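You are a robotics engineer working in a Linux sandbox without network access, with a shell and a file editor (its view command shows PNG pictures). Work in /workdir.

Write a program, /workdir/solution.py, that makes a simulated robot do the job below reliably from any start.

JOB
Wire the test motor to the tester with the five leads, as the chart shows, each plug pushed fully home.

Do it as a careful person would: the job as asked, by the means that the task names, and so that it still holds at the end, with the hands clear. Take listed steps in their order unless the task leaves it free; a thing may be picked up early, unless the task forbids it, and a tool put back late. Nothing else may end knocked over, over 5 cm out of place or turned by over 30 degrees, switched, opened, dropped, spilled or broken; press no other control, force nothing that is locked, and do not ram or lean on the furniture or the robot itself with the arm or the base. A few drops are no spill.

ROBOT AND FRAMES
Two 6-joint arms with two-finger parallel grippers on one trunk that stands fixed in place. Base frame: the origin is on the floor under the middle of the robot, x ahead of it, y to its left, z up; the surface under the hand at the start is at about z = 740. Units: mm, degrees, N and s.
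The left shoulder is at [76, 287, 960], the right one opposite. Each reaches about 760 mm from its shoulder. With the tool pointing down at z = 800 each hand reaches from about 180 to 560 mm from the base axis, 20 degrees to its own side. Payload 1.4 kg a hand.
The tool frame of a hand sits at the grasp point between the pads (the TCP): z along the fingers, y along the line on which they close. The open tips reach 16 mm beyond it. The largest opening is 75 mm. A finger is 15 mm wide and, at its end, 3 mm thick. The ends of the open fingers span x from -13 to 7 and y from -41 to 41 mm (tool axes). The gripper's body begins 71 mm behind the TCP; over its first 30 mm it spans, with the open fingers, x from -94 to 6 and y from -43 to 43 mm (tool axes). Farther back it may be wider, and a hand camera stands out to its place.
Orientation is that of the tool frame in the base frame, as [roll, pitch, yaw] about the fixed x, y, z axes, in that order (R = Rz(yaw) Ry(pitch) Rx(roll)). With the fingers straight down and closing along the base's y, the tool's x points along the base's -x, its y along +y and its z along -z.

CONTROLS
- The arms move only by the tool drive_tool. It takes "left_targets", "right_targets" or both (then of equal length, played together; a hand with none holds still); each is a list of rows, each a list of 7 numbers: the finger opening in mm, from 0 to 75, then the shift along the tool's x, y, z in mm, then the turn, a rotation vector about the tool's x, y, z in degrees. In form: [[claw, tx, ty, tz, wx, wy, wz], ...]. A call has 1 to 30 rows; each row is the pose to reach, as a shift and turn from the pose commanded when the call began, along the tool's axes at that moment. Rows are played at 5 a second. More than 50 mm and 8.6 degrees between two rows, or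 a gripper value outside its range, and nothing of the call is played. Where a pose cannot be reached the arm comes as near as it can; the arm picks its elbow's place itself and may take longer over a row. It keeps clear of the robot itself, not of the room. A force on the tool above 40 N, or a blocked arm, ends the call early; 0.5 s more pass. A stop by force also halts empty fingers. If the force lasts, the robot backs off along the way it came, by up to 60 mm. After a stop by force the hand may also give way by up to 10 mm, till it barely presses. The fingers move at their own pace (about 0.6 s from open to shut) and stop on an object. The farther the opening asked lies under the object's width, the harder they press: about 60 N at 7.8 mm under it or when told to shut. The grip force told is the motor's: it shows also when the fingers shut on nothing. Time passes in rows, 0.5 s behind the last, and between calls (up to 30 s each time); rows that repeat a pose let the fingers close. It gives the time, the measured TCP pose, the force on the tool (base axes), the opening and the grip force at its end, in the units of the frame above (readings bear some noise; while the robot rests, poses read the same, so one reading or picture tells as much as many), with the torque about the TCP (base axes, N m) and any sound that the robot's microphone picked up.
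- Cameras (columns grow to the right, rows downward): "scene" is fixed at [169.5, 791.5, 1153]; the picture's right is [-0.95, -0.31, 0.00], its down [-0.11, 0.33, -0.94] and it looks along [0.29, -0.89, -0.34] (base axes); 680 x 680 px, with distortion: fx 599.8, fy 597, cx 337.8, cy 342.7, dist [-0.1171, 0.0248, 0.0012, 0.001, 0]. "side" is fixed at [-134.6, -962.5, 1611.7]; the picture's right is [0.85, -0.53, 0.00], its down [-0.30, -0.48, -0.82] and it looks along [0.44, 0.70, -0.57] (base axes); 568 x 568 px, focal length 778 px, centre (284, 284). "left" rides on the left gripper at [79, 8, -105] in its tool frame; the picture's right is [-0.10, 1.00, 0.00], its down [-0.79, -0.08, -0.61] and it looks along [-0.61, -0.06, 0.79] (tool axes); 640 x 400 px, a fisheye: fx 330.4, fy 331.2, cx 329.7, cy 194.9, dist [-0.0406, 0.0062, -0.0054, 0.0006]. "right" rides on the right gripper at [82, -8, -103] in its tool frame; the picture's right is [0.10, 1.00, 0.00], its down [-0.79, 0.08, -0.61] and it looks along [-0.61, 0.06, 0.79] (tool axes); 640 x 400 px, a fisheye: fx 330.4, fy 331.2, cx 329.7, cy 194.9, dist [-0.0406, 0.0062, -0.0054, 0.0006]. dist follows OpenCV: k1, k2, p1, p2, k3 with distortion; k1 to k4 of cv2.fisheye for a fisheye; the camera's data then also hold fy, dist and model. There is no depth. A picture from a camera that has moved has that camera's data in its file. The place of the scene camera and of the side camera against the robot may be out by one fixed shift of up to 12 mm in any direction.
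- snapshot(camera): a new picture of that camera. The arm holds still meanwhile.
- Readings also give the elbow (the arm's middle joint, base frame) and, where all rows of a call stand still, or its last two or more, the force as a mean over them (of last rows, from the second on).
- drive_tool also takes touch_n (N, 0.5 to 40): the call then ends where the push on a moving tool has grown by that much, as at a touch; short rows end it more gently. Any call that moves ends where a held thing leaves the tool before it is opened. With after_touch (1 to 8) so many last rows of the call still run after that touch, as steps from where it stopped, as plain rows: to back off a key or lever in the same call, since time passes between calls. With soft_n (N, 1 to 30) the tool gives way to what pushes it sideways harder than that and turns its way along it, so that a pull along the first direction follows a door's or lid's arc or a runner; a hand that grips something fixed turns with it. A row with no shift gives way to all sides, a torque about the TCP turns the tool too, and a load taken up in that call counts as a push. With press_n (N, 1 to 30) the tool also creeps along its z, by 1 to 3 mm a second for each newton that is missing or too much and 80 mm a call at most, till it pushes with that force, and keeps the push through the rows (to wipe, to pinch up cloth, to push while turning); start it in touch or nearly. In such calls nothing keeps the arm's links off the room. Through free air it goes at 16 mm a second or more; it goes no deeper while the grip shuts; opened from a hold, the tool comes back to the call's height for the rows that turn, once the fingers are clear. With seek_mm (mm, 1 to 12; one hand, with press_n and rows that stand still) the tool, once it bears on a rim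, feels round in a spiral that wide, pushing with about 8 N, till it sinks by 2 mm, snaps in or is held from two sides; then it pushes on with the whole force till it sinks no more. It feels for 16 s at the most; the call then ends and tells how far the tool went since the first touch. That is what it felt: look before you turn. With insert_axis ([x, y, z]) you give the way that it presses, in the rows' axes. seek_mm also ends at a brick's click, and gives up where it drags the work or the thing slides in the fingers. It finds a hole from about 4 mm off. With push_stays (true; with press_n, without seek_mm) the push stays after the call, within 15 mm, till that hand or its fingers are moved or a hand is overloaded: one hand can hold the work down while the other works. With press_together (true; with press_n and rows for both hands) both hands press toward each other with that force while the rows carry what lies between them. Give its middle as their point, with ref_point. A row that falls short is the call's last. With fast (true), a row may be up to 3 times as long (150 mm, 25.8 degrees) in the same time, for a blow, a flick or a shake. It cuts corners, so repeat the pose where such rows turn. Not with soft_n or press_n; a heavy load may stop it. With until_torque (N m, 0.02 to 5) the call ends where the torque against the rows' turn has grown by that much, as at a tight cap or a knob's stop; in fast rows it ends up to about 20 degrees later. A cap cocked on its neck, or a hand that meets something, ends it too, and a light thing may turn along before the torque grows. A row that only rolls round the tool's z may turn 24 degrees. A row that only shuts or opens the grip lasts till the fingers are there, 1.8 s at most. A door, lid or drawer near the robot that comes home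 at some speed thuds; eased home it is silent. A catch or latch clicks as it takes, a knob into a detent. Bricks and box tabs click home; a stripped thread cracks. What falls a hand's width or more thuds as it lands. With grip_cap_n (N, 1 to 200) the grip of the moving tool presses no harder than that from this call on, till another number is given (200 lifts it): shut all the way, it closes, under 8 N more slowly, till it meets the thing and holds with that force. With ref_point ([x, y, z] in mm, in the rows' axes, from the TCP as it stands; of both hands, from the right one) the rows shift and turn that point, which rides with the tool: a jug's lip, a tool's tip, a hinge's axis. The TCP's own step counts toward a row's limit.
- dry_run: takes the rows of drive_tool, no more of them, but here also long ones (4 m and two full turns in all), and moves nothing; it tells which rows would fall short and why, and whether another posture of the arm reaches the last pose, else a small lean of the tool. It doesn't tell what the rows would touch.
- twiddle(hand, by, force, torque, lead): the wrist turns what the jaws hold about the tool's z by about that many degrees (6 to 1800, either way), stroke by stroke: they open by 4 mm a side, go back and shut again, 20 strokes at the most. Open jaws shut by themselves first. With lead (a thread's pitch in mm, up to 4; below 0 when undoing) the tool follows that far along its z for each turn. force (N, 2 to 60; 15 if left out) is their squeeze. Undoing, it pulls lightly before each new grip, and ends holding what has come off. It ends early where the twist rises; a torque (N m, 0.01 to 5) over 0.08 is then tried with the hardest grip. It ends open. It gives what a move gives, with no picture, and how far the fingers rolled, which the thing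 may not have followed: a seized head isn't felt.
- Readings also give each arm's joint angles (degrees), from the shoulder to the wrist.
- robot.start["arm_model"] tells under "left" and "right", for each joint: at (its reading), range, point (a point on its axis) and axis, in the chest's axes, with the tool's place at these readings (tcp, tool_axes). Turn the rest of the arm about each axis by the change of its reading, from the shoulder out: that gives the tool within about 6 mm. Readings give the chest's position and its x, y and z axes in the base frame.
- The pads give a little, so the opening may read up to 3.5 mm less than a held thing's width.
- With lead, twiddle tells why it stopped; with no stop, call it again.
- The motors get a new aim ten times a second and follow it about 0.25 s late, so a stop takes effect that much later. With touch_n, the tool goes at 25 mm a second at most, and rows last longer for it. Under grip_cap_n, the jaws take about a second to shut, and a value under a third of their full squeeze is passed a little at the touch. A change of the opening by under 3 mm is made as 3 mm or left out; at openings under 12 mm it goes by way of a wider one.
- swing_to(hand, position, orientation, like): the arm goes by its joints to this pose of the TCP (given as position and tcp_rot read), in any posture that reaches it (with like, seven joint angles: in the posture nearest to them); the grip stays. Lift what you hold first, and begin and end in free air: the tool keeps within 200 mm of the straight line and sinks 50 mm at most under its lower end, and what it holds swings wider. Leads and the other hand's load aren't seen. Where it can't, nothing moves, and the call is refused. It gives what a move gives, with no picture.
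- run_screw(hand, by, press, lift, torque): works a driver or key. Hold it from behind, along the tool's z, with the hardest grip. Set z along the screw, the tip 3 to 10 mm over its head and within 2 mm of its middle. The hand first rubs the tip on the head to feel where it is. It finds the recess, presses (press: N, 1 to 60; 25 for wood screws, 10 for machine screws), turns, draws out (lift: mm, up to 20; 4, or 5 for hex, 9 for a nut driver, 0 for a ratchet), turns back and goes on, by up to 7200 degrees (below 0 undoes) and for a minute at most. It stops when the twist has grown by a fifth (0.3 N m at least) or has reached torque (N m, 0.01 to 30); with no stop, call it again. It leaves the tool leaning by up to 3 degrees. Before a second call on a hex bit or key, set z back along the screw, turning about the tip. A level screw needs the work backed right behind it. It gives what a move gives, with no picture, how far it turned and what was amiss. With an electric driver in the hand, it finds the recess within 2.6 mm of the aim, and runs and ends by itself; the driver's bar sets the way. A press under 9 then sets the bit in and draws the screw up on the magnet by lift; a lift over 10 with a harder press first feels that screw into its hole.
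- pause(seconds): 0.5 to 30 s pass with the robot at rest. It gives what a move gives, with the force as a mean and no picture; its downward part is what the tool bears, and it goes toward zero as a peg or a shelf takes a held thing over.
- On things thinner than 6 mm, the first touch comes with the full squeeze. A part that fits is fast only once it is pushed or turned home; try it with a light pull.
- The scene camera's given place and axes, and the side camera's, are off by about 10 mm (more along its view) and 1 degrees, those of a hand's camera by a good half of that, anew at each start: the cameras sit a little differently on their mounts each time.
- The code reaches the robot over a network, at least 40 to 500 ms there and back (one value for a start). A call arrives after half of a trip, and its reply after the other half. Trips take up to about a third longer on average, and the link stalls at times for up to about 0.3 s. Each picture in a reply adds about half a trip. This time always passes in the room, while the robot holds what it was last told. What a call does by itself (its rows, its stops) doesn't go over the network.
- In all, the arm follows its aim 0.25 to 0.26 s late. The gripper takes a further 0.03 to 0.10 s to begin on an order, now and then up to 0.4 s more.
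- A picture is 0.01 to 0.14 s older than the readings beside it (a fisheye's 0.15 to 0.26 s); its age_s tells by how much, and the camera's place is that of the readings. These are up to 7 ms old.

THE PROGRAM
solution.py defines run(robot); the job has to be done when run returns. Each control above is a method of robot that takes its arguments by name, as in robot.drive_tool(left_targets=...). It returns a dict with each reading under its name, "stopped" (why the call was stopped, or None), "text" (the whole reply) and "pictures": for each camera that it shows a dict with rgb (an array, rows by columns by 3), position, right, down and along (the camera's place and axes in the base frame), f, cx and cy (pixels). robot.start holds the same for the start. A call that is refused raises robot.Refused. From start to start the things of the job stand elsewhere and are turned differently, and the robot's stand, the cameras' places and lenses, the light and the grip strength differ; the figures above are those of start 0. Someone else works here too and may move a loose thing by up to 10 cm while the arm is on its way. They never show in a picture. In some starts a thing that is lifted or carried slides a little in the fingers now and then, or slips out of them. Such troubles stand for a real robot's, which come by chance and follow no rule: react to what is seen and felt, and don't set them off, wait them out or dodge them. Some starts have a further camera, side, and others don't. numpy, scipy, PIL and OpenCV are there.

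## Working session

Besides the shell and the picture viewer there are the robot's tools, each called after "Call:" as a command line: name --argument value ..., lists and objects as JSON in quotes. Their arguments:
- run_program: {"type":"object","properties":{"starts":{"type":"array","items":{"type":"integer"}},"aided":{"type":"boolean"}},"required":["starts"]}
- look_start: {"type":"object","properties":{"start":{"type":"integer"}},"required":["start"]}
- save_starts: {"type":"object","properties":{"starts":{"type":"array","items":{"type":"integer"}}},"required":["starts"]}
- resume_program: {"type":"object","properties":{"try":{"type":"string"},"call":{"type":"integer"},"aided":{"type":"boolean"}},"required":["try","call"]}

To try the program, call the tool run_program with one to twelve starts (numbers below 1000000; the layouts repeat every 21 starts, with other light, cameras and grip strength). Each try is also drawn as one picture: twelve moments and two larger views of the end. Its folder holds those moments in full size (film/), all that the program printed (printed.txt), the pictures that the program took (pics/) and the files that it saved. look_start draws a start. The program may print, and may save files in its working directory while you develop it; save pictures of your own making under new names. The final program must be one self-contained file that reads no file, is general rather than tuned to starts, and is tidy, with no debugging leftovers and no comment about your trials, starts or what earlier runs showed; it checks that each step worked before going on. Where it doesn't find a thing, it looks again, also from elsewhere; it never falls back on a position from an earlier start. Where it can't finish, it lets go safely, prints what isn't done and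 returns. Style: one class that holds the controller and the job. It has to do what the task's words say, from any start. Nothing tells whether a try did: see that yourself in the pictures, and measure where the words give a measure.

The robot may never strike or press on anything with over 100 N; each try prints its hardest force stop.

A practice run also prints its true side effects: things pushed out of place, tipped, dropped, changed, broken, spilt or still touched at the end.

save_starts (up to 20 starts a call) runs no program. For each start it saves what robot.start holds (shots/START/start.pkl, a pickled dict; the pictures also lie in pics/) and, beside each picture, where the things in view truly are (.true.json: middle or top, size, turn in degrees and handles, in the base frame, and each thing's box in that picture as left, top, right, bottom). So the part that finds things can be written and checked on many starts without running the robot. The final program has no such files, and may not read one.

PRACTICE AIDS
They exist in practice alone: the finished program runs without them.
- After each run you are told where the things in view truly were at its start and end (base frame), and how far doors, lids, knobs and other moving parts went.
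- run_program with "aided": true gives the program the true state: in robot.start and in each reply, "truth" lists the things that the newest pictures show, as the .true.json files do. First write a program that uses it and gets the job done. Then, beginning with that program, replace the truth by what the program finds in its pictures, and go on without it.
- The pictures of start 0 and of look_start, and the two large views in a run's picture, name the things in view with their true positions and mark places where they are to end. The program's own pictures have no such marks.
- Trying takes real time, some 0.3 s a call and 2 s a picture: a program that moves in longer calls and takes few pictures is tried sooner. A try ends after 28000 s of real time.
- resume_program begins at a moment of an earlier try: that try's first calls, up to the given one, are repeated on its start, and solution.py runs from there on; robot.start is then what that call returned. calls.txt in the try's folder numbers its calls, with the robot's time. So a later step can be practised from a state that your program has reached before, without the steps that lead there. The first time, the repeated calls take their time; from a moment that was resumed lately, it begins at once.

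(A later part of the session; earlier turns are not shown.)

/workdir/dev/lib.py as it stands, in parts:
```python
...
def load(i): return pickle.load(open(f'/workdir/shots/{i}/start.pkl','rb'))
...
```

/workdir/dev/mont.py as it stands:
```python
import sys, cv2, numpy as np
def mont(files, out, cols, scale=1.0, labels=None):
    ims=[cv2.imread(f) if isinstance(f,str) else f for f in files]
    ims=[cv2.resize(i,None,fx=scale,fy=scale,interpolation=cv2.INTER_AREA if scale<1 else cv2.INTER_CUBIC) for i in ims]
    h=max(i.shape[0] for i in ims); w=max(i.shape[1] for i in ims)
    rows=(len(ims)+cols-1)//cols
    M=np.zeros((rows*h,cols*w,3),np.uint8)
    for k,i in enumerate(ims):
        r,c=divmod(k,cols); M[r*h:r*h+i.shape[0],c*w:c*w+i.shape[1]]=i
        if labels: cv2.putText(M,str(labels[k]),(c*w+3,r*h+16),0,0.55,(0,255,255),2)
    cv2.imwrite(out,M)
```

Call:
run_program --starts '[105,109,113,114,117,118,120,122,125,107,111,116]'

```text
start 105: the program ran to its end; ended at 833 s after 487 calls; force stops 0; side effects: none; picture: runs/034_start105/film.png
truly, at the start (base frame, mm): brown lead middle [423.0, -13.0, 742.0]; brown plug middle [426.0, 261.0, 746.0], turned -20.0 degrees; brown plug middle [421.0, -287.0, 746.0], turned -18.0 degrees; blue lead middle [363.0, -181.0, 743.0]; blue plug middle [283.0, 81.0, 747.0], turned -167.0 degrees; blue plug middle [429.0, -448.0, 746.0], turned 7.0 degrees; green lead middle [480.0, -40.0, 742.0]; green plug middle [472.0, 234.0, 746.0], turned -4.0 degrees; green plug middle [488.0, -314.0, 746.0], turned -166.0 degrees; red lead middle [315.0, 57.0, 742.0]; red plug middle [316.0, 330.0, 746.0], turned -149.0 degrees; red plug middle [322.0, -215.0, 746.0], turned 2.0 degrees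; yellow lead middle [402.0, 74.0, 743.0]; yellow plug middle [409.0, 346.0, 746.0], turned -158.0 degrees; yellow plug middle [456.0, -189.0, 747.0], turned 122.0 degrees
truly, at the end (base frame, mm): brown lead middle [398.0, 10.0, 758.0]; brown plug middle [519.0, 175.0, 785.0], turned -112.0 degrees; brown plug middle [519.0, -142.0, 785.0], turned 83.0 degrees; blue lead middle [389.0, -10.0, 760.0]; blue plug middle [519.0, 130.0, 785.0], turned 22.0 degrees; blue plug middle [519.0, -97.0, 785.0], turned 91.0 degrees; green lead middle [410.0, -96.0, 757.0]; green plug middle [519.0, 85.0, 785.0], turned 90.0 degrees; green plug middle [519.0, -277.0, 785.0], turned 88.0 degrees; red lead middle [389.0, -87.0, 758.0]; red plug middle [519.0, 40.0, 785.0], turned 91.0 degrees; red plug middle [519.0, -232.0, 785.0], turned 88.0 degrees; yellow lead middle [397.0, -46.0, 760.0]; yellow plug middle [519.0, -5.0, 785.0], turned 89.0 degrees; yellow plug middle [519.0, -187.0, 785.0], turned -80.0 degrees; yellow t-shirt middle [525.0, -686.0, 775.0], its own corners (two of the hem, then the upper outer ends) [[530.0, -606.0, 742.0], [548.0, -682.0, 741.0], [427.0, -703.0, 741.0], [598.0, -626.0, 743.0]], the middle of its top edge [472.0, -778.0, 742.0], 17% lying open

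start 109: the program ran to its end; ended at 896 s after 476 calls; force stops 0; side effects: none; picture: runs/034_start109/film.png
truly, at the start (base frame, mm): brown lead middle [430.0, -164.0, 742.0]; brown plug middle [432.0, 110.0, 746.0], turned -25.0 degrees; brown plug middle [429.0, -438.0, 746.0], turned -38.0 degrees; blue lead middle [246.0, 69.0, 742.0]; blue plug middle [249.0, 343.0, 746.0], turned -15.0 degrees; blue plug middle [243.0, -205.0, 746.0], turned -164.0 degrees; green lead middle [404.0, -82.0, 742.0]; green plug middle [417.0, 191.0, 746.0], turned -11.0 degrees; green plug middle [392.0, -356.0, 746.0], turned -165.0 degrees; red lead middle [272.0, -47.0, 742.0]; red plug middle [266.0, 227.0, 746.0], turned -43.0 degrees; red plug middle [278.0, -321.0, 746.0], turned -143.0 degrees; yellow lead middle [333.0, -59.0, 742.0]; yellow plug middle [324.0, 215.0, 746.0], turned -161.0 degrees; yellow plug middle [341.0, -332.0, 746.0], turned -10.0 degrees
truly, at the end (base frame, mm): brown lead middle [349.0, 6.0, 759.0]; brown plug middle [469.0, 175.0, 785.0], turned 93.0 degrees; brown plug middle [469.0, -142.0, 785.0], turned 89.0 degrees; blue lead middle [333.0, 17.0, 760.0]; blue plug middle [469.0, 130.0, 785.0], turned -79.0 degrees; blue plug middle [469.0, -97.0, 785.0], turned -90.0 degrees; green lead middle [359.0, -94.0, 757.0]; green plug middle [469.0, 85.0, 785.0], turned 93.0 degrees; green plug middle [469.0, -277.0, 785.0], turned 91.0 degrees; red lead middle [339.0, -94.0, 757.0]; red plug middle [469.0, 40.0, 785.0], turned 91.0 degrees; red plug middle [469.0, -232.0, 785.0], turned -85.0 degrees; yellow lead middle [333.0, -75.0, 759.0]; yellow plug middle [469.0, -5.0, 785.0], turned -89.0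 degrees; yellow plug middle [469.0, -187.0, 785.0], turned 98.0 degrees; yellow t-shirt middle [475.0, -686.0, 775.0], its own corners (two of the hem, then the upper outer ends) [[480.0, -606.0, 742.0], [498.0, -681.0, 741.0], [377.0, -703.0, 741.0], [548.0, -626.0, 743.0]], the middle of its top edge [423.0, -778.0, 742.0], 17% lying open

start 113: the program ran to its end; ended at 4337 s after 2445 calls; force stops 2, the hardest at 43 N; side effects: none; picture: runs/034_start113/film.png
truly, at the start (base frame, mm): brown lead middle [374.0, 110.0, 744.0]; brown plug middle [330.0, 381.0, 746.0], turned -171.0 degrees; brown plug middle [415.0, -162.0, 746.0], turned 9.0 degrees; blue lead middle [359.0, -108.0, 743.0]; blue plug middle [350.0, 165.0, 747.0], turned 178.0 degrees; blue plug middle [376.0, -382.0, 747.0], turned 2.0 degrees; green lead middle [495.0, 72.0, 742.0]; green plug middle [484.0, 346.0, 746.0], turned -6.0 degrees; green plug middle [506.0, -201.0, 746.0], turned -160.0 degrees; red lead middle [373.0, 109.0, 744.0]; red plug middle [399.0, 374.0, 746.0], turned -3.0 degrees; red plug middle [346.0, -156.0, 746.0], turned 10.0 degrees; yellow lead middle [374.0, -14.0, 742.0]; yellow plug middle [365.0, 260.0, 746.0], turned 4.0 degrees; yellow plug middle [378.0, -288.0, 746.0], turned -177.0 degrees; yellow t-shirt middle [525.0, -636.0, 775.0], its own corners (two of the hem, then the upper outer ends) [[530.0, -556.0, 742.0], [548.0, -632.0, 741.0], [427.0, -653.0, 741.0], [598.0, -576.0, 743.0]], the middle of its top edge [472.0, -728.0, 742.0], 17% lying open
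truly, at the end (base frame, mm): brown lead middle [446.0, 89.0, 767.0]; brown plug middle [519.0, 225.0, 785.0], turned -91.0 degrees; brown plug middle [519.0, -92.0, 785.0], turned 89.0 degrees; blue lead middle [426.0, 7.0, 771.0]; blue plug middle [519.0, 180.0, 785.0], turned -99.0 degrees; blue plug middle [519.0, -47.0, 785.0], turned -90.0 degrees; green lead middle [480.0, -66.0, 760.0]; green plug middle [519.0, 135.0, 785.0], turned 92.0 degrees; green plug middle [503.0, -211.0, 754.0], turned -16.0 degrees; red lead middle [439.0, 21.0, 768.0]; red plug middle [519.0, 90.0, 785.0], turned 92.0 degrees; red plug middle [519.0, -182.0, 785.0], turned 88.0 degrees; yellow lead middle [436.0, 36.0, 766.0]; yellow plug middle [519.0, 45.0, 785.0], turned -91.0 degrees; yellow plug middle [519.0, -137.0, 785.0], turned -87.0 degrees; yellow t-shirt middle [525.0, -636.0, 775.0], its own corners (two of the hem, then the upper outer ends) [[530.0, -556.0, 742.0], [548.0, -632.0, 741.0], [427.0, -653.0, 741.0], [598.0, -576.0, 743.0]], the middle of its top edge [472.0, -728.0, 742.0], 17% lying open
Not done: socket 5 from the left on the motor has no plug fully home.

start 114: the program ran to its end; ended at 1050 s after 649 calls; force stops 0; side effects: none; picture: runs/034_start114/film.png
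truly, at the start (base frame, mm): brown lead middle [434.0, 69.0, 742.0]; brown plug middle [459.0, 341.0, 746.0], turned -6.0 degrees; brown plug middle [415.0, -204.0, 747.0], turned -178.0 degrees; blue lead middle [288.0, 40.0, 742.0]; blue plug middle [292.0, 314.0, 746.0], turned -15.0 degrees; blue plug middle [284.0, -234.0, 746.0], turned -164.0 degrees; green lead middle [479.0, -33.0, 742.0]; green plug middle [469.0, 240.0, 746.0], turned -3.0 degrees; green plug middle [486.0, -306.0, 746.0], turned -11.0 degrees; red lead middle [397.0, -130.0, 742.0]; red plug middle [336.0, 137.0, 746.0], turned -129.0 degrees; red plug middle [458.0, -397.0, 746.0], turned -151.0 degrees; yellow lead middle [460.0, 90.0, 747.0]; yellow plug middle [406.0, 359.0, 746.0], turned -171.0 degrees; yellow plug middle [485.0, -183.0, 746.0], turned 8.0 degrees
truly, at the end (base frame, mm): brown lead middle [400.0, 60.0, 760.0]; brown plug middle [519.0, 225.0, 785.0], turned 89.0 degrees; brown plug middle [519.0, -92.0, 785.0], turned 87.0 degrees; blue lead middle [388.0, 61.0, 759.0]; blue plug middle [519.0, 180.0, 785.0], turned 106.0 degrees; blue plug middle [519.0, -47.0, 785.0], turned -86.0 degrees; green lead middle [411.0, -46.0, 757.0]; green plug middle [519.0, 135.0, 785.0], turned 114.0 degrees; green plug middle [519.0, -227.0, 785.0], turned 100.0 degrees; red lead middle [393.0, -56.0, 762.0]; red plug middle [519.0, 90.0, 785.0], turned -90.0 degrees; red plug middle [519.0, -182.0, 785.0], turned 93.0 degrees; yellow lead middle [399.0, 3.0, 764.0]; yellow plug middle [519.0, 45.0, 785.0], turned 91.0 degrees; yellow plug middle [519.0, -137.0, 785.0], turned 90.0 degrees; yellow t-shirt middle [525.0, -636.0, 775.0], its own corners (two of the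 hem, then the upper outer ends) [[530.0, -556.0, 742.0], [548.0, -632.0, 741.0], [427.0, -653.0, 741.0], [598.0, -576.0, 743.0]], the middle of its top edge [472.0, -728.0, 742.0], 17% lying open

start 117: the program ran to its end; ended at 750 s after 403 calls; force stops 0; side effects: none; picture: runs/034_start117/film.png
truly, at the start (base frame, mm): brown lead middle [411.0, -87.0, 742.0]; brown plug middle [397.0, 187.0, 746.0], turned -32.0 degrees; brown plug middle [424.0, -361.0, 746.0], turned -36.0 degrees; blue lead middle [297.0, -135.0, 742.0]; blue plug middle [310.0, 138.0, 746.0], turned -17.0 degrees; blue plug middle [283.0, -409.0, 746.0], turned -166.0 degrees; green lead middle [483.0, -222.0, 743.0]; green plug middle [454.0, 45.0, 746.0], turned 179.0 degrees; green plug middle [526.0, -490.0, 746.0], turned -171.0 degrees; red lead middle [462.0, -248.0, 742.0]; red plug middle [491.0, 25.0, 746.0], turned -164.0 degrees; red plug middle [438.0, -521.0, 746.0], turned -168.0 degrees; yellow lead middle [395.0, -215.0, 742.0]; yellow plug middle [401.0, 58.0, 746.0], turned 178.0 degrees; yellow plug middle [389.0, -489.0, 746.0], turned -11.0 degrees
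truly, at the end (base frame, mm): brown lead middle [398.0, -82.0, 759.0]; brown plug middle [519.0, 75.0, 785.0], turned -84.0 degrees; brown plug middle [519.0, -242.0, 785.0], turned 86.0 degrees; blue lead middle [384.0, -88.0, 760.0]; blue plug middle [519.0, 30.0, 785.0], turned -83.0 degrees; blue plug middle [519.0, -197.0, 785.0], turned 95.0 degrees; green lead middle [407.0, -197.0, 758.0]; green plug middle [519.0, -15.0, 785.0], turned 93.0 degrees; green plug middle [519.0, -377.0, 785.0], turned 90.0 degrees; red lead middle [399.0, -202.0, 760.0]; red plug middle [519.0, -60.0, 785.0], turned -90.0 degrees; red plug middle [519.0, -332.0, 785.0], turned 159.0 degrees; yellow lead middle [382.0, -192.0, 758.0]; yellow plug middle [519.0, -105.0, 785.0], turned -103.0 degrees; yellow plug middle [519.0, -287.0, 785.0], turned 107.0 degrees; yellow t-shirt middle [525.0, -786.0, 775.0], its own corners (two of the hem, then the upper outer ends) [[530.0, -706.0, 742.0], [548.0, -782.0, 741.0], [427.0, -803.0, 741.0], [598.0, -726.0, 743.0]], the middle of its top edge [472.0, -878.0, 742.0], 17% lying open

start 118: the program ran to its end; ended at 910 s after 551 calls; force stops 0; side effects: none; picture: runs/034_start118/film.png
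truly, at the start (base frame, mm): brown lead middle [497.0, -62.0, 743.0]; brown plug middle [490.0, 211.0, 746.0], turned -1.0 degrees; brown plug middle [494.0, -334.0, 746.0], turned 179.0 degrees; blue lead middle [282.0, -73.0, 742.0]; blue plug middle [279.0, 201.0, 746.0], turned -10.0 degrees; blue plug middle [284.0, -347.0, 746.0], turned -167.0 degrees; green lead middle [487.0, 34.0, 742.0]; green plug middle [547.0, 299.0, 746.0], turned -18.0 degrees; green plug middle [472.0, -230.0, 746.0], turned 11.0 degrees; red lead middle [365.0, -137.0, 743.0]; red plug middle [308.0, 121.0, 746.0], turned 30.0 degrees; red plug middle [387.0, -404.0, 746.0], turned -168.0 degrees; yellow lead middle [364.0, 13.0, 743.0]; yellow plug middle [329.0, 282.0, 746.0], turned -173.0 degrees; yellow plug middle [390.0, -257.0, 746.0], turned 1.0 degrees
truly, at the end (base frame, mm): brown lead middle [405.0, -7.0, 758.0]; brown plug middle [519.0, 175.0, 785.0], turned 88.0 degrees; brown plug middle [519.0, -142.0, 785.0], turned 89.0 degrees; blue lead middle [391.0, -19.0, 759.0]; blue plug middle [519.0, 130.0, 785.0], turned -94.0 degrees; blue plug middle [519.0, -97.0, 785.0], turned -89.0 degrees; green lead middle [417.0, -78.0, 756.0]; green plug middle [519.0, 85.0, 785.0], turned 89.0 degrees; green plug middle [519.0, -277.0, 785.0], turned 87.0 degrees; red lead middle [391.0, -108.0, 759.0]; red plug middle [519.0, 40.0, 785.0], turned -90.0 degrees; red plug middle [519.0, -232.0, 785.0], turned 94.0 degrees; yellow lead middle [379.0, -97.0, 758.0]; yellow plug middle [519.0, -5.0, 785.0], turned 89.0 degrees; yellow plug middle [519.0, -187.0, 785.0], turned 86.0 degrees; yellow t-shirt middle [525.0, -686.0, 775.0], its own corners (two of the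 hem, then the upper outer ends) [[530.0, -606.0, 742.0], [548.0, -682.0, 741.0], [427.0, -703.0, 741.0], [598.0, -626.0, 743.0]], the middle of its top edge [472.0, -778.0, 742.0], 17% lying open

start 120: the program ran to its end; ended at 1005 s after 560 calls; force stops 0; side effects: none; picture: runs/034_start120/film.png
truly, at the start (base frame, mm): brown lead middle [366.0, -91.0, 743.0]; brown plug middle [359.0, 183.0, 746.0], turned -178.0 degrees; brown plug middle [368.0, -365.0, 746.0], turned -2.0 degrees; blue lead middle [255.0, -80.0, 742.0]; blue plug middle [250.0, 194.0, 746.0], turned -10.0 degrees; blue plug middle [261.0, -354.0, 746.0], turned -166.0 degrees; green lead middle [467.0, 35.0, 742.0]; green plug middle [493.0, 307.0, 746.0], turned -21.0 degrees; green plug middle [446.0, -238.0, 746.0], turned -170.0 degrees; red lead middle [365.0, 81.0, 742.0]; red plug middle [431.0, 347.0, 746.0], turned -23.0 degrees; red plug middle [296.0, -184.0, 746.0], turned -175.0 degrees; yellow lead middle [297.0, 70.0, 743.0]; yellow plug middle [266.0, 335.0, 746.0], turned -172.0 degrees; yellow plug middle [358.0, -187.0, 746.0], turned 10.0 degrees
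truly, at the end (base frame, mm): brown lead middle [354.0, -11.0, 760.0]; brown plug middle [468.0, 175.0, 785.0], turned 91.0 degrees; brown plug middle [469.0, -142.0, 785.0], turned 88.0 degrees; blue lead middle [347.0, -25.0, 759.0]; blue plug middle [469.0, 130.0, 785.0], turned -90.0 degrees; blue plug middle [469.0, -97.0, 785.0], turned -91.0 degrees; green lead middle [366.0, -72.0, 758.0]; green plug middle [469.0, 85.0, 785.0], turned 90.0 degrees; green plug middle [469.0, -277.0, 785.0], turned -40.0 degrees; red lead middle [362.0, -58.0, 758.0]; red plug middle [469.0, 40.0, 785.0], turned 88.0 degrees; red plug middle [468.0, -232.0, 785.0], turned -91.0 degrees; yellow lead middle [328.0, -83.0, 763.0]; yellow plug middle [469.0, -5.0, 785.0], turned 90.0 degrees; yellow plug middle [469.0, -187.0, 785.0], turned 71.0 degrees; yellow t-shirt middle [475.0, -686.0, 775.0], its own corners (two of the hem, then the upper outer ends) [[480.0, -606.0, 742.0], [498.0, -681.0, 741.0], [377.0, -703.0, 741.0], [548.0, -626.0, 743.0]], the middle of its top edge [423.0, -778.0, 742.0], 17% lying open

start 122: the program ran to its end; ended at 924 s after 460 calls; force stops 0; side effects: none; picture: runs/034_start122/film.png
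truly, at the start (base frame, mm): brown lead middle [362.0, 127.0, 742.0]; brown plug middle [370.0, 400.0, 746.0], turned -26.0 degrees; brown plug middle [354.0, -147.0, 746.0], turned -39.0 degrees; blue lead middle [237.0, -7.0, 742.0]; blue plug middle [234.0, 267.0, 746.0], turned -13.0 degrees; blue plug middle [241.0, -281.0, 746.0], turned -163.0 degrees; green lead middle [438.0, 131.0, 742.0]; green plug middle [440.0, 405.0, 746.0], turned -9.0 degrees; green plug middle [436.0, -143.0, 746.0], turned -162.0 degrees; red lead middle [401.0, 52.0, 742.0]; red plug middle [414.0, 325.0, 746.0], turned -47.0 degrees; red plug middle [389.0, -222.0, 746.0], turned -147.0 degrees; yellow lead middle [311.0, -17.0, 742.0]; yellow plug middle [344.0, 255.0, 746.0], turned -170.0 degrees; yellow plug middle [278.0, -289.0, 746.0], turned -19.0 degrees
truly, at the end (base frame, mm): brown lead middle [347.0, 113.0, 759.0]; brown plug middle [469.0, 275.0, 785.0], turned 89.0 degrees; brown plug middle [469.0, -42.0, 785.0], turned -75.0 degrees; blue lead middle [336.0, 94.0, 760.0]; blue plug middle [469.0, 230.0, 785.0], turned 80.0 degrees; blue plug middle [469.0, 3.0, 785.0], turned 85.0 degrees; green lead middle [363.0, 9.0, 757.0]; green plug middle [469.0, 185.0, 785.0], turned 90.0 degrees; green plug middle [469.0, -177.0, 785.0], turned -81.0 degrees; red lead middle [366.0, 42.0, 759.0]; red plug middle [469.0, 140.0, 785.0], turned 69.0 degrees; red plug middle [469.0, -132.0, 785.0], turned 89.0 degrees; yellow lead middle [329.0, -6.0, 759.0]; yellow plug middle [469.0, 95.0, 785.0], turned -91.0 degrees; yellow plug middle [469.0, -87.0, 785.0], turned 74.0 degrees; yellow t-shirt middle [475.0, -586.0, 775.0], its own corners (two of the hem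, then the upper outer ends) [[480.0, -506.0, 742.0], [498.0, -581.0, 741.0], [377.0, -603.0, 741.0], [548.0, -526.0, 743.0]], the middle of its top edge [423.0, -678.0, 742.0], 17% lying open

start 125: the program ran to its end; ended at 1081 s after 564 calls; force stops 0; side effects: none; picture: runs/034_start125/film.png
truly, at the start (base frame, mm): brown lead middle [496.0, -130.0, 742.0]; brown plug middle [496.0, 144.0, 746.0], turned -25.0 degrees; brown plug middle [495.0, -404.0, 746.0], turned -156.0 degrees; blue lead middle [295.0, -42.0, 742.0]; blue plug middle [296.0, 232.0, 746.0], turned -14.0 degrees; blue plug middle [295.0, -316.0, 746.0], turned -164.0 degrees; green lead middle [454.0, -66.0, 742.0]; green plug middle [461.0, 208.0, 746.0], turned -9.0 degrees; green plug middle [484.0, -335.0, 746.0], turned 15.0 degrees; red lead middle [350.0, -39.0, 742.0]; red plug middle [353.0, 235.0, 746.0], turned -45.0 degrees; red plug middle [348.0, -313.0, 746.0], turned -145.0 degrees; yellow lead middle [403.0, -158.0, 742.0]; yellow plug middle [362.0, 113.0, 746.0], turned -162.0 degrees; yellow plug middle [445.0, -428.0, 746.0], turned 9.0 degrees
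truly, at the end (base frame, mm): brown lead middle [417.0, -25.0, 759.0]; brown plug middle [519.0, 175.0, 785.0], turned 91.0 degrees; brown plug middle [519.0, -142.0, 785.0], turned -94.0 degrees; blue lead middle [385.0, 11.0, 759.0]; blue plug middle [519.0, 130.0, 785.0], turned 93.0 degrees; blue plug middle [519.0, -97.0, 785.0], turned -91.0 degrees; green lead middle [410.0, -92.0, 757.0]; green plug middle [519.0, 85.0, 785.0], turned -91.0 degrees; green plug middle [519.0, -277.0, 785.0], turned 92.0 degrees; red lead middle [392.0, -72.0, 761.0]; red plug middle [519.0, 40.0, 785.0], turned 83.0 degrees; red plug middle [519.0, -232.0, 785.0], turned 88.0 degrees; yellow lead middle [382.0, -116.0, 758.0]; yellow plug middle [519.0, -5.0, 785.0], turned -97.0 degrees; yellow plug middle [519.0, -187.0, 785.0], turned 95.0 degrees; yellow t-shirt middle [525.0, -686.0, 775.0], its own corners (two of the hem, then the upper outer ends) [[530.0, -606.0, 742.0], [548.0, -682.0, 741.0], [427.0, -703.0, 741.0], [598.0, -626.0, 743.0]], the middle of its top edge [472.0, -778.0, 742.0], 17% lying open

start 107: the program ran to its end; ended at 1505 s after 742 calls; force stops 1, the hardest at 40 N; side effects: none; picture: runs/034_start107/film.png
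truly, at the start (base frame, mm): brown lead middle [378.0, -31.0, 742.0]; brown plug middle [352.0, 242.0, 746.0], turned -19.0 degrees; brown plug middle [403.0, -304.0, 746.0], turned -32.0 degrees; blue lead middle [192.0, -171.0, 742.0]; blue plug middle [179.0, 103.0, 746.0], turned -9.0 degrees; blue plug middle [205.0, -445.0, 746.0], turned -148.0 degrees; green lead middle [364.0, -182.0, 742.0]; green plug middle [353.0, 92.0, 746.0], turned -6.0 degrees; green plug middle [375.0, -456.0, 746.0], turned -160.0 degrees; red lead middle [250.0, -74.0, 743.0]; red plug middle [258.0, 199.0, 746.0], turned -178.0 degrees; red plug middle [201.0, -338.0, 750.0], turned -37.0 degrees; yellow lead middle [264.0, -164.0, 743.0]; yellow plug middle [288.0, 107.0, 746.0], turned -7.0 degrees; yellow plug middle [246.0, -435.0, 746.0], turned -19.0 degrees
truly, at the end (base frame, mm): brown lead middle [312.0, -68.0, 757.0]; brown plug middle [419.0, 75.0, 785.0], turned 85.0 degrees; brown plug middle [419.0, -242.0, 785.0], turned -15.0 degrees; blue lead middle [295.0, -124.0, 760.0]; blue plug middle [419.0, 30.0, 785.0], turned 94.0 degrees; blue plug middle [419.0, -197.0, 785.0], turned 97.0 degrees; green lead middle [324.0, -176.0, 758.0]; green plug middle [419.0, -15.0, 785.0], turned 90.0 degrees; green plug middle [419.0, -377.0, 785.0], turned 90.0 degrees; red lead middle [291.0, -182.0, 757.0]; red plug middle [419.0, -60.0, 785.0], turned 78.0 degrees; red plug middle [419.0, -332.0, 785.0], turned 85.0 degrees; yellow lead middle [296.0, -166.0, 759.0]; yellow plug middle [419.0, -105.0, 785.0], turned -100.0 degrees; yellow plug middle [419.0, -287.0, 785.0], turned -91.0 degrees; yellow t-shirt middle [425.0, -786.0, 775.0], its own corners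 (two of the hem, then the upper outer ends) [[430.0, -706.0, 742.0], [448.0, -782.0, 741.0], [327.0, -803.0, 741.0], [498.0, -726.0, 743.0]], the middle of its top edge [372.0, -878.0, 742.0], 17% lying open

start 111: the program ran to its end; ended at 1364 s after 836 calls; force stops 0; side effects: none; picture: runs/034_start111/film.png
truly, at the start (base frame, mm): brown lead middle [500.0, -168.0, 742.0]; brown plug middle [523.0, 104.0, 746.0], turned -10.0 degrees; brown plug middle [487.0, -441.0, 746.0], turned -156.0 degrees; blue lead middle [293.0, 4.0, 742.0]; blue plug middle [297.0, 278.0, 746.0], turned -15.0 degrees; blue plug middle [288.0, -270.0, 746.0], turned -165.0 degrees; green lead middle [485.0, 11.0, 743.0]; green plug middle [537.0, 280.0, 746.0], turned -13.0 degrees; green plug middle [435.0, -258.0, 746.0], turned 173.0 degrees; red lead middle [329.0, -100.0, 742.0]; red plug middle [329.0, 174.0, 746.0], turned -44.0 degrees; red plug middle [329.0, -374.0, 746.0], turned -144.0 degrees; yellow lead middle [435.0, 46.0, 742.0]; yellow plug middle [379.0, 314.0, 746.0], turned -155.0 degrees; yellow plug middle [489.0, -222.0, 746.0], turned 4.0 degrees; yellow t-shirt middle [525.0, -686.0, 775.0], its own corners (two of the hem, then the upper outer ends) [[530.0, -606.0, 742.0], [548.0, -681.0, 741.0], [427.0, -703.0, 741.0], [598.0, -626.0, 743.0]], the middle of its top edge [473.0, -778.0, 742.0], 17% lying open
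truly, at the end (base frame, mm): brown lead middle [465.0, 8.0, 769.0]; brown plug middle [518.0, 175.0, 785.0], turned -91.0 degrees; brown plug middle [519.0, -142.0, 785.0], turned 89.0 degrees; blue lead middle [386.0, -5.0, 759.0]; blue plug middle [519.0, 130.0, 785.0], turned -90.0 degrees; blue plug middle [519.0, -97.0, 785.0], turned -88.0 degrees; green lead middle [407.0, -85.0, 758.0]; green plug middle [516.0, 85.0, 785.0], turned 89.0 degrees; green plug middle [519.0, -277.0, 785.0], turned 82.0 degrees; red lead middle [389.0, -98.0, 759.0]; red plug middle [519.0, 40.0, 785.0], turned -98.0 degrees; red plug middle [519.0, -232.0, 785.0], turned 87.0 degrees; yellow lead middle [411.0, -31.0, 762.0]; yellow plug middle [519.0, -5.0, 785.0], turned 90.0 degrees; yellow plug middle [519.0, -187.0, 785.0], turned 89.0 degrees; yellow t-shirt middle [525.0, -686.0, 775.0], its own corners (two of the hem, then the upper outer ends) [[530.0, -606.0, 742.0], [548.0, -681.0, 741.0], [427.0, -703.0, 741.0], [598.0, -626.0, 743.0]], the middle of its top edge [473.0, -778.0, 742.0], 17% lying open
Not done: socket 3 from the left on the tester has no plug fully home.

start 116: the program ran to its end; ended at 1155 s after 637 calls; force stops 0; side effects: none; picture: runs/034_start116/film.png
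truly, at the start (base frame, mm): brown lead middle [390.0, -101.0, 742.0]; brown plug middle [399.0, 173.0, 746.0], turned -24.0 degrees; brown plug middle [380.0, -375.0, 746.0], turned -48.0 degrees; blue lead middle [200.0, -195.0, 742.0]; blue plug middle [208.0, 78.0, 746.0], turned -16.0 degrees; blue plug middle [193.0, -469.0, 746.0], turned -165.0 degrees; green lead middle [397.0, -238.0, 743.0]; green plug middle [359.0, 26.0, 746.0], turned -180.0 degrees; green plug middle [428.0, -507.0, 746.0], turned -173.0 degrees; red lead middle [252.0, -125.0, 742.0]; red plug middle [253.0, 149.0, 746.0], turned -44.0 degrees; red plug middle [251.0, -399.0, 746.0], turned -144.0 degrees; yellow lead middle [342.0, -162.0, 742.0]; yellow plug middle [348.0, 111.0, 746.0], turned -177.0 degrees; yellow plug middle [337.0, -436.0, 746.0], turned -4.0 degrees
truly, at the end (base frame, mm): brown lead middle [348.0, -102.0, 760.0]; brown plug middle [419.0, 75.0, 785.0], turned 88.0 degrees; brown plug middle [419.0, -242.0, 785.0], turned 88.0 degrees; blue lead middle [288.0, -97.0, 759.0]; blue plug middle [419.0, 30.0, 785.0], turned -90.0 degrees; blue plug middle [418.0, -197.0, 785.0], turned 94.0 degrees; green lead middle [322.0, -214.0, 758.0]; green plug middle [419.0, -15.0, 785.0], turned -91.0 degrees; green plug middle [419.0, -377.0, 785.0], turned 90.0 degrees; red lead middle [288.0, -192.0, 758.0]; red plug middle [419.0, -60.0, 785.0], turned -61.0 degrees; red plug middle [419.0, -332.0, 785.0], turned -87.0 degrees; yellow lead middle [329.0, -267.0, 762.0]; yellow plug middle [419.0, -105.0, 785.0], turned -99.0 degrees; yellow plug middle [419.0, -287.0, 785.0], turned -90.0 degrees; yellow t-shirt middle [425.0, -786.0, 775.0], its own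 corners (two of the hem, then the upper outer ends) [[430.0, -706.0, 742.0], [448.0, -782.0, 741.0], [327.0, -803.0, 741.0], [498.0, -726.0, 743.0]], the middle of its top edge [372.0, -878.0, 742.0], 17% lying open
```

```bash
cd /workdir; ls runs/034_start113; ls runs/034_start113/pics | grep -c png; tail -3 runs/034_start113/calls.txt; cd dev; python3 - <<'E'
from off import *
import os
ims=[];L=[]
for s in (113,111):
    fs=sorted(glob.glob('/workdir/runs/034_start%d/pics/*.png'%s),key=lambda f:int(os.path.basename(f).split('_')[0]))
    for f in (fs[-15],fs[-9],fs[-3]):
        im=cv2.imread(f)[::-1,::-1]; ims.append((255*(im/255.)**.75).astype(np.uint8)); L.append(str(s)+' '+os.path.basename(f))
mont(ims,'/workdir/view/a.png',3,0.85,L)
E
```

```text
calls.txt
film
film.png
pics
printed.txt
solution.py
720
2443 4333.3 s drive_tool
2444 4333.4 s snapshot
2445 4336.9 s drive_tool
```

View /workdir/view/a.png

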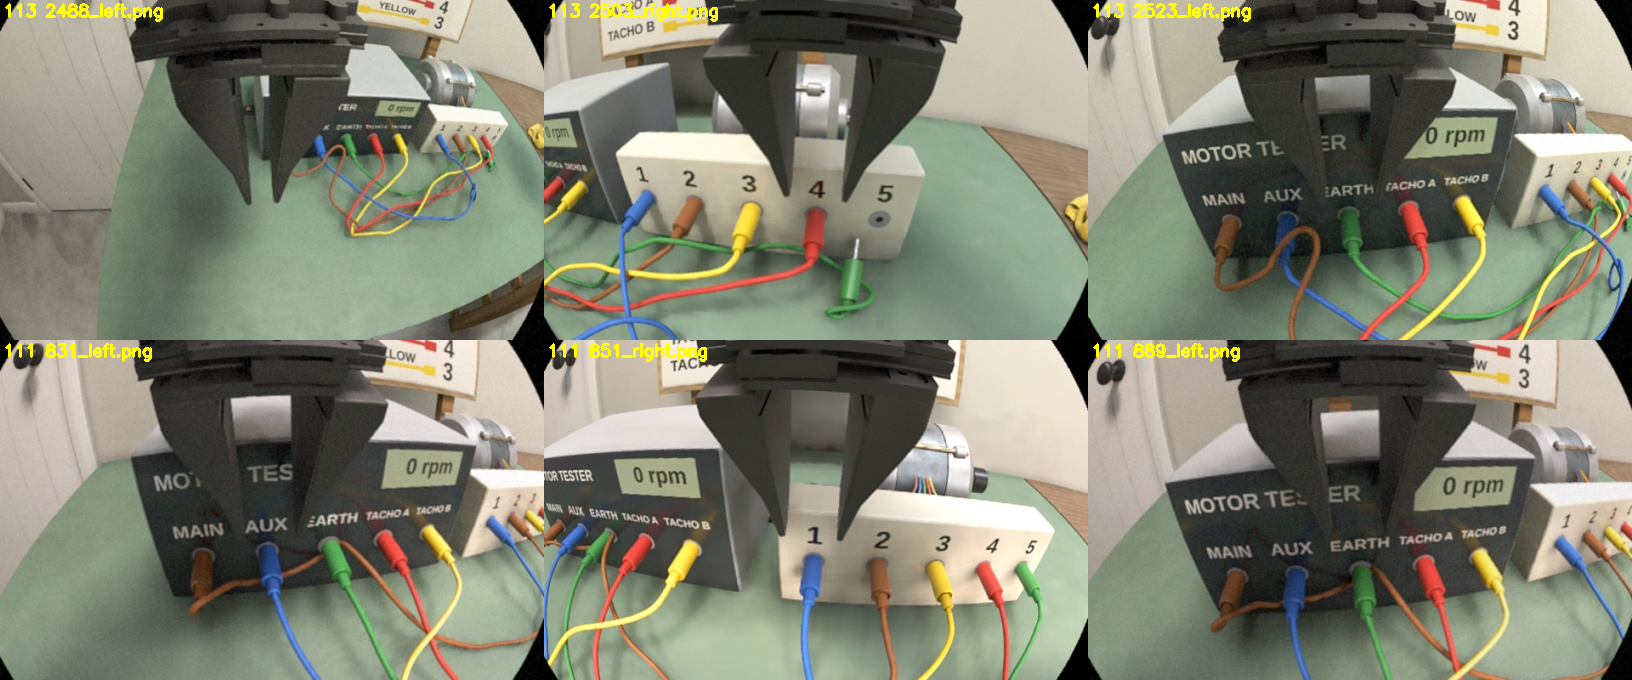

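```bash
cd /workdir/dev; cat > sheet.py <<'E'
from off import *
import os,json
# sheet.py RUN kind cols scale from to step : kind = over (first overview) | held
def info(f):
    j=json.load(open(f[:-4]+'.json')); return np.array(j['position']),np.array(j['along'])
fs=sorted([f for f in glob.glob(sorted(glob.glob('/workdir/runs/%s*'%sys.argv[1]))[-1]+'/pics/*.png') if 'left' in f or 'right' in f],key=lambda f:int(os.path.basename(f).split('_')[0]))
num=lambda f:int(os.path.basename(f).split('_')[0])
if __name__=='__main__':
    side=sys.argv[2]; lo,hi,st=map(int,sys.argv[5:8])
    sel=[f for f in fs if side in f and lo<=num(f)<=hi and info(f)[0][2]>1030 and abs(info(f)[1][2]+.79)<.04]
    P=np.array([info(f)[0] for f in sel]); m=np.median(P,0); sel=[f for f,p in zip(sel,P) if np.linalg.norm(p-m)<25][::st]
    print(len(sel)); x0,x1=(120,560) if side=='left' else (0,440)
    mont([(255*(cv2.imread(f)[::-1,::-1][90:330,x0:x1]/255.)**.75).astype(np.uint8) for f in sel[:24]],'/workdir/view/a.png',int(sys.argv[3]),float(sys.argv[4]),[str(num(f)) for f in sel])
E
python3 sheet.py 034_start113 right 4 0.9 0 2600 2
```

```text
34
```

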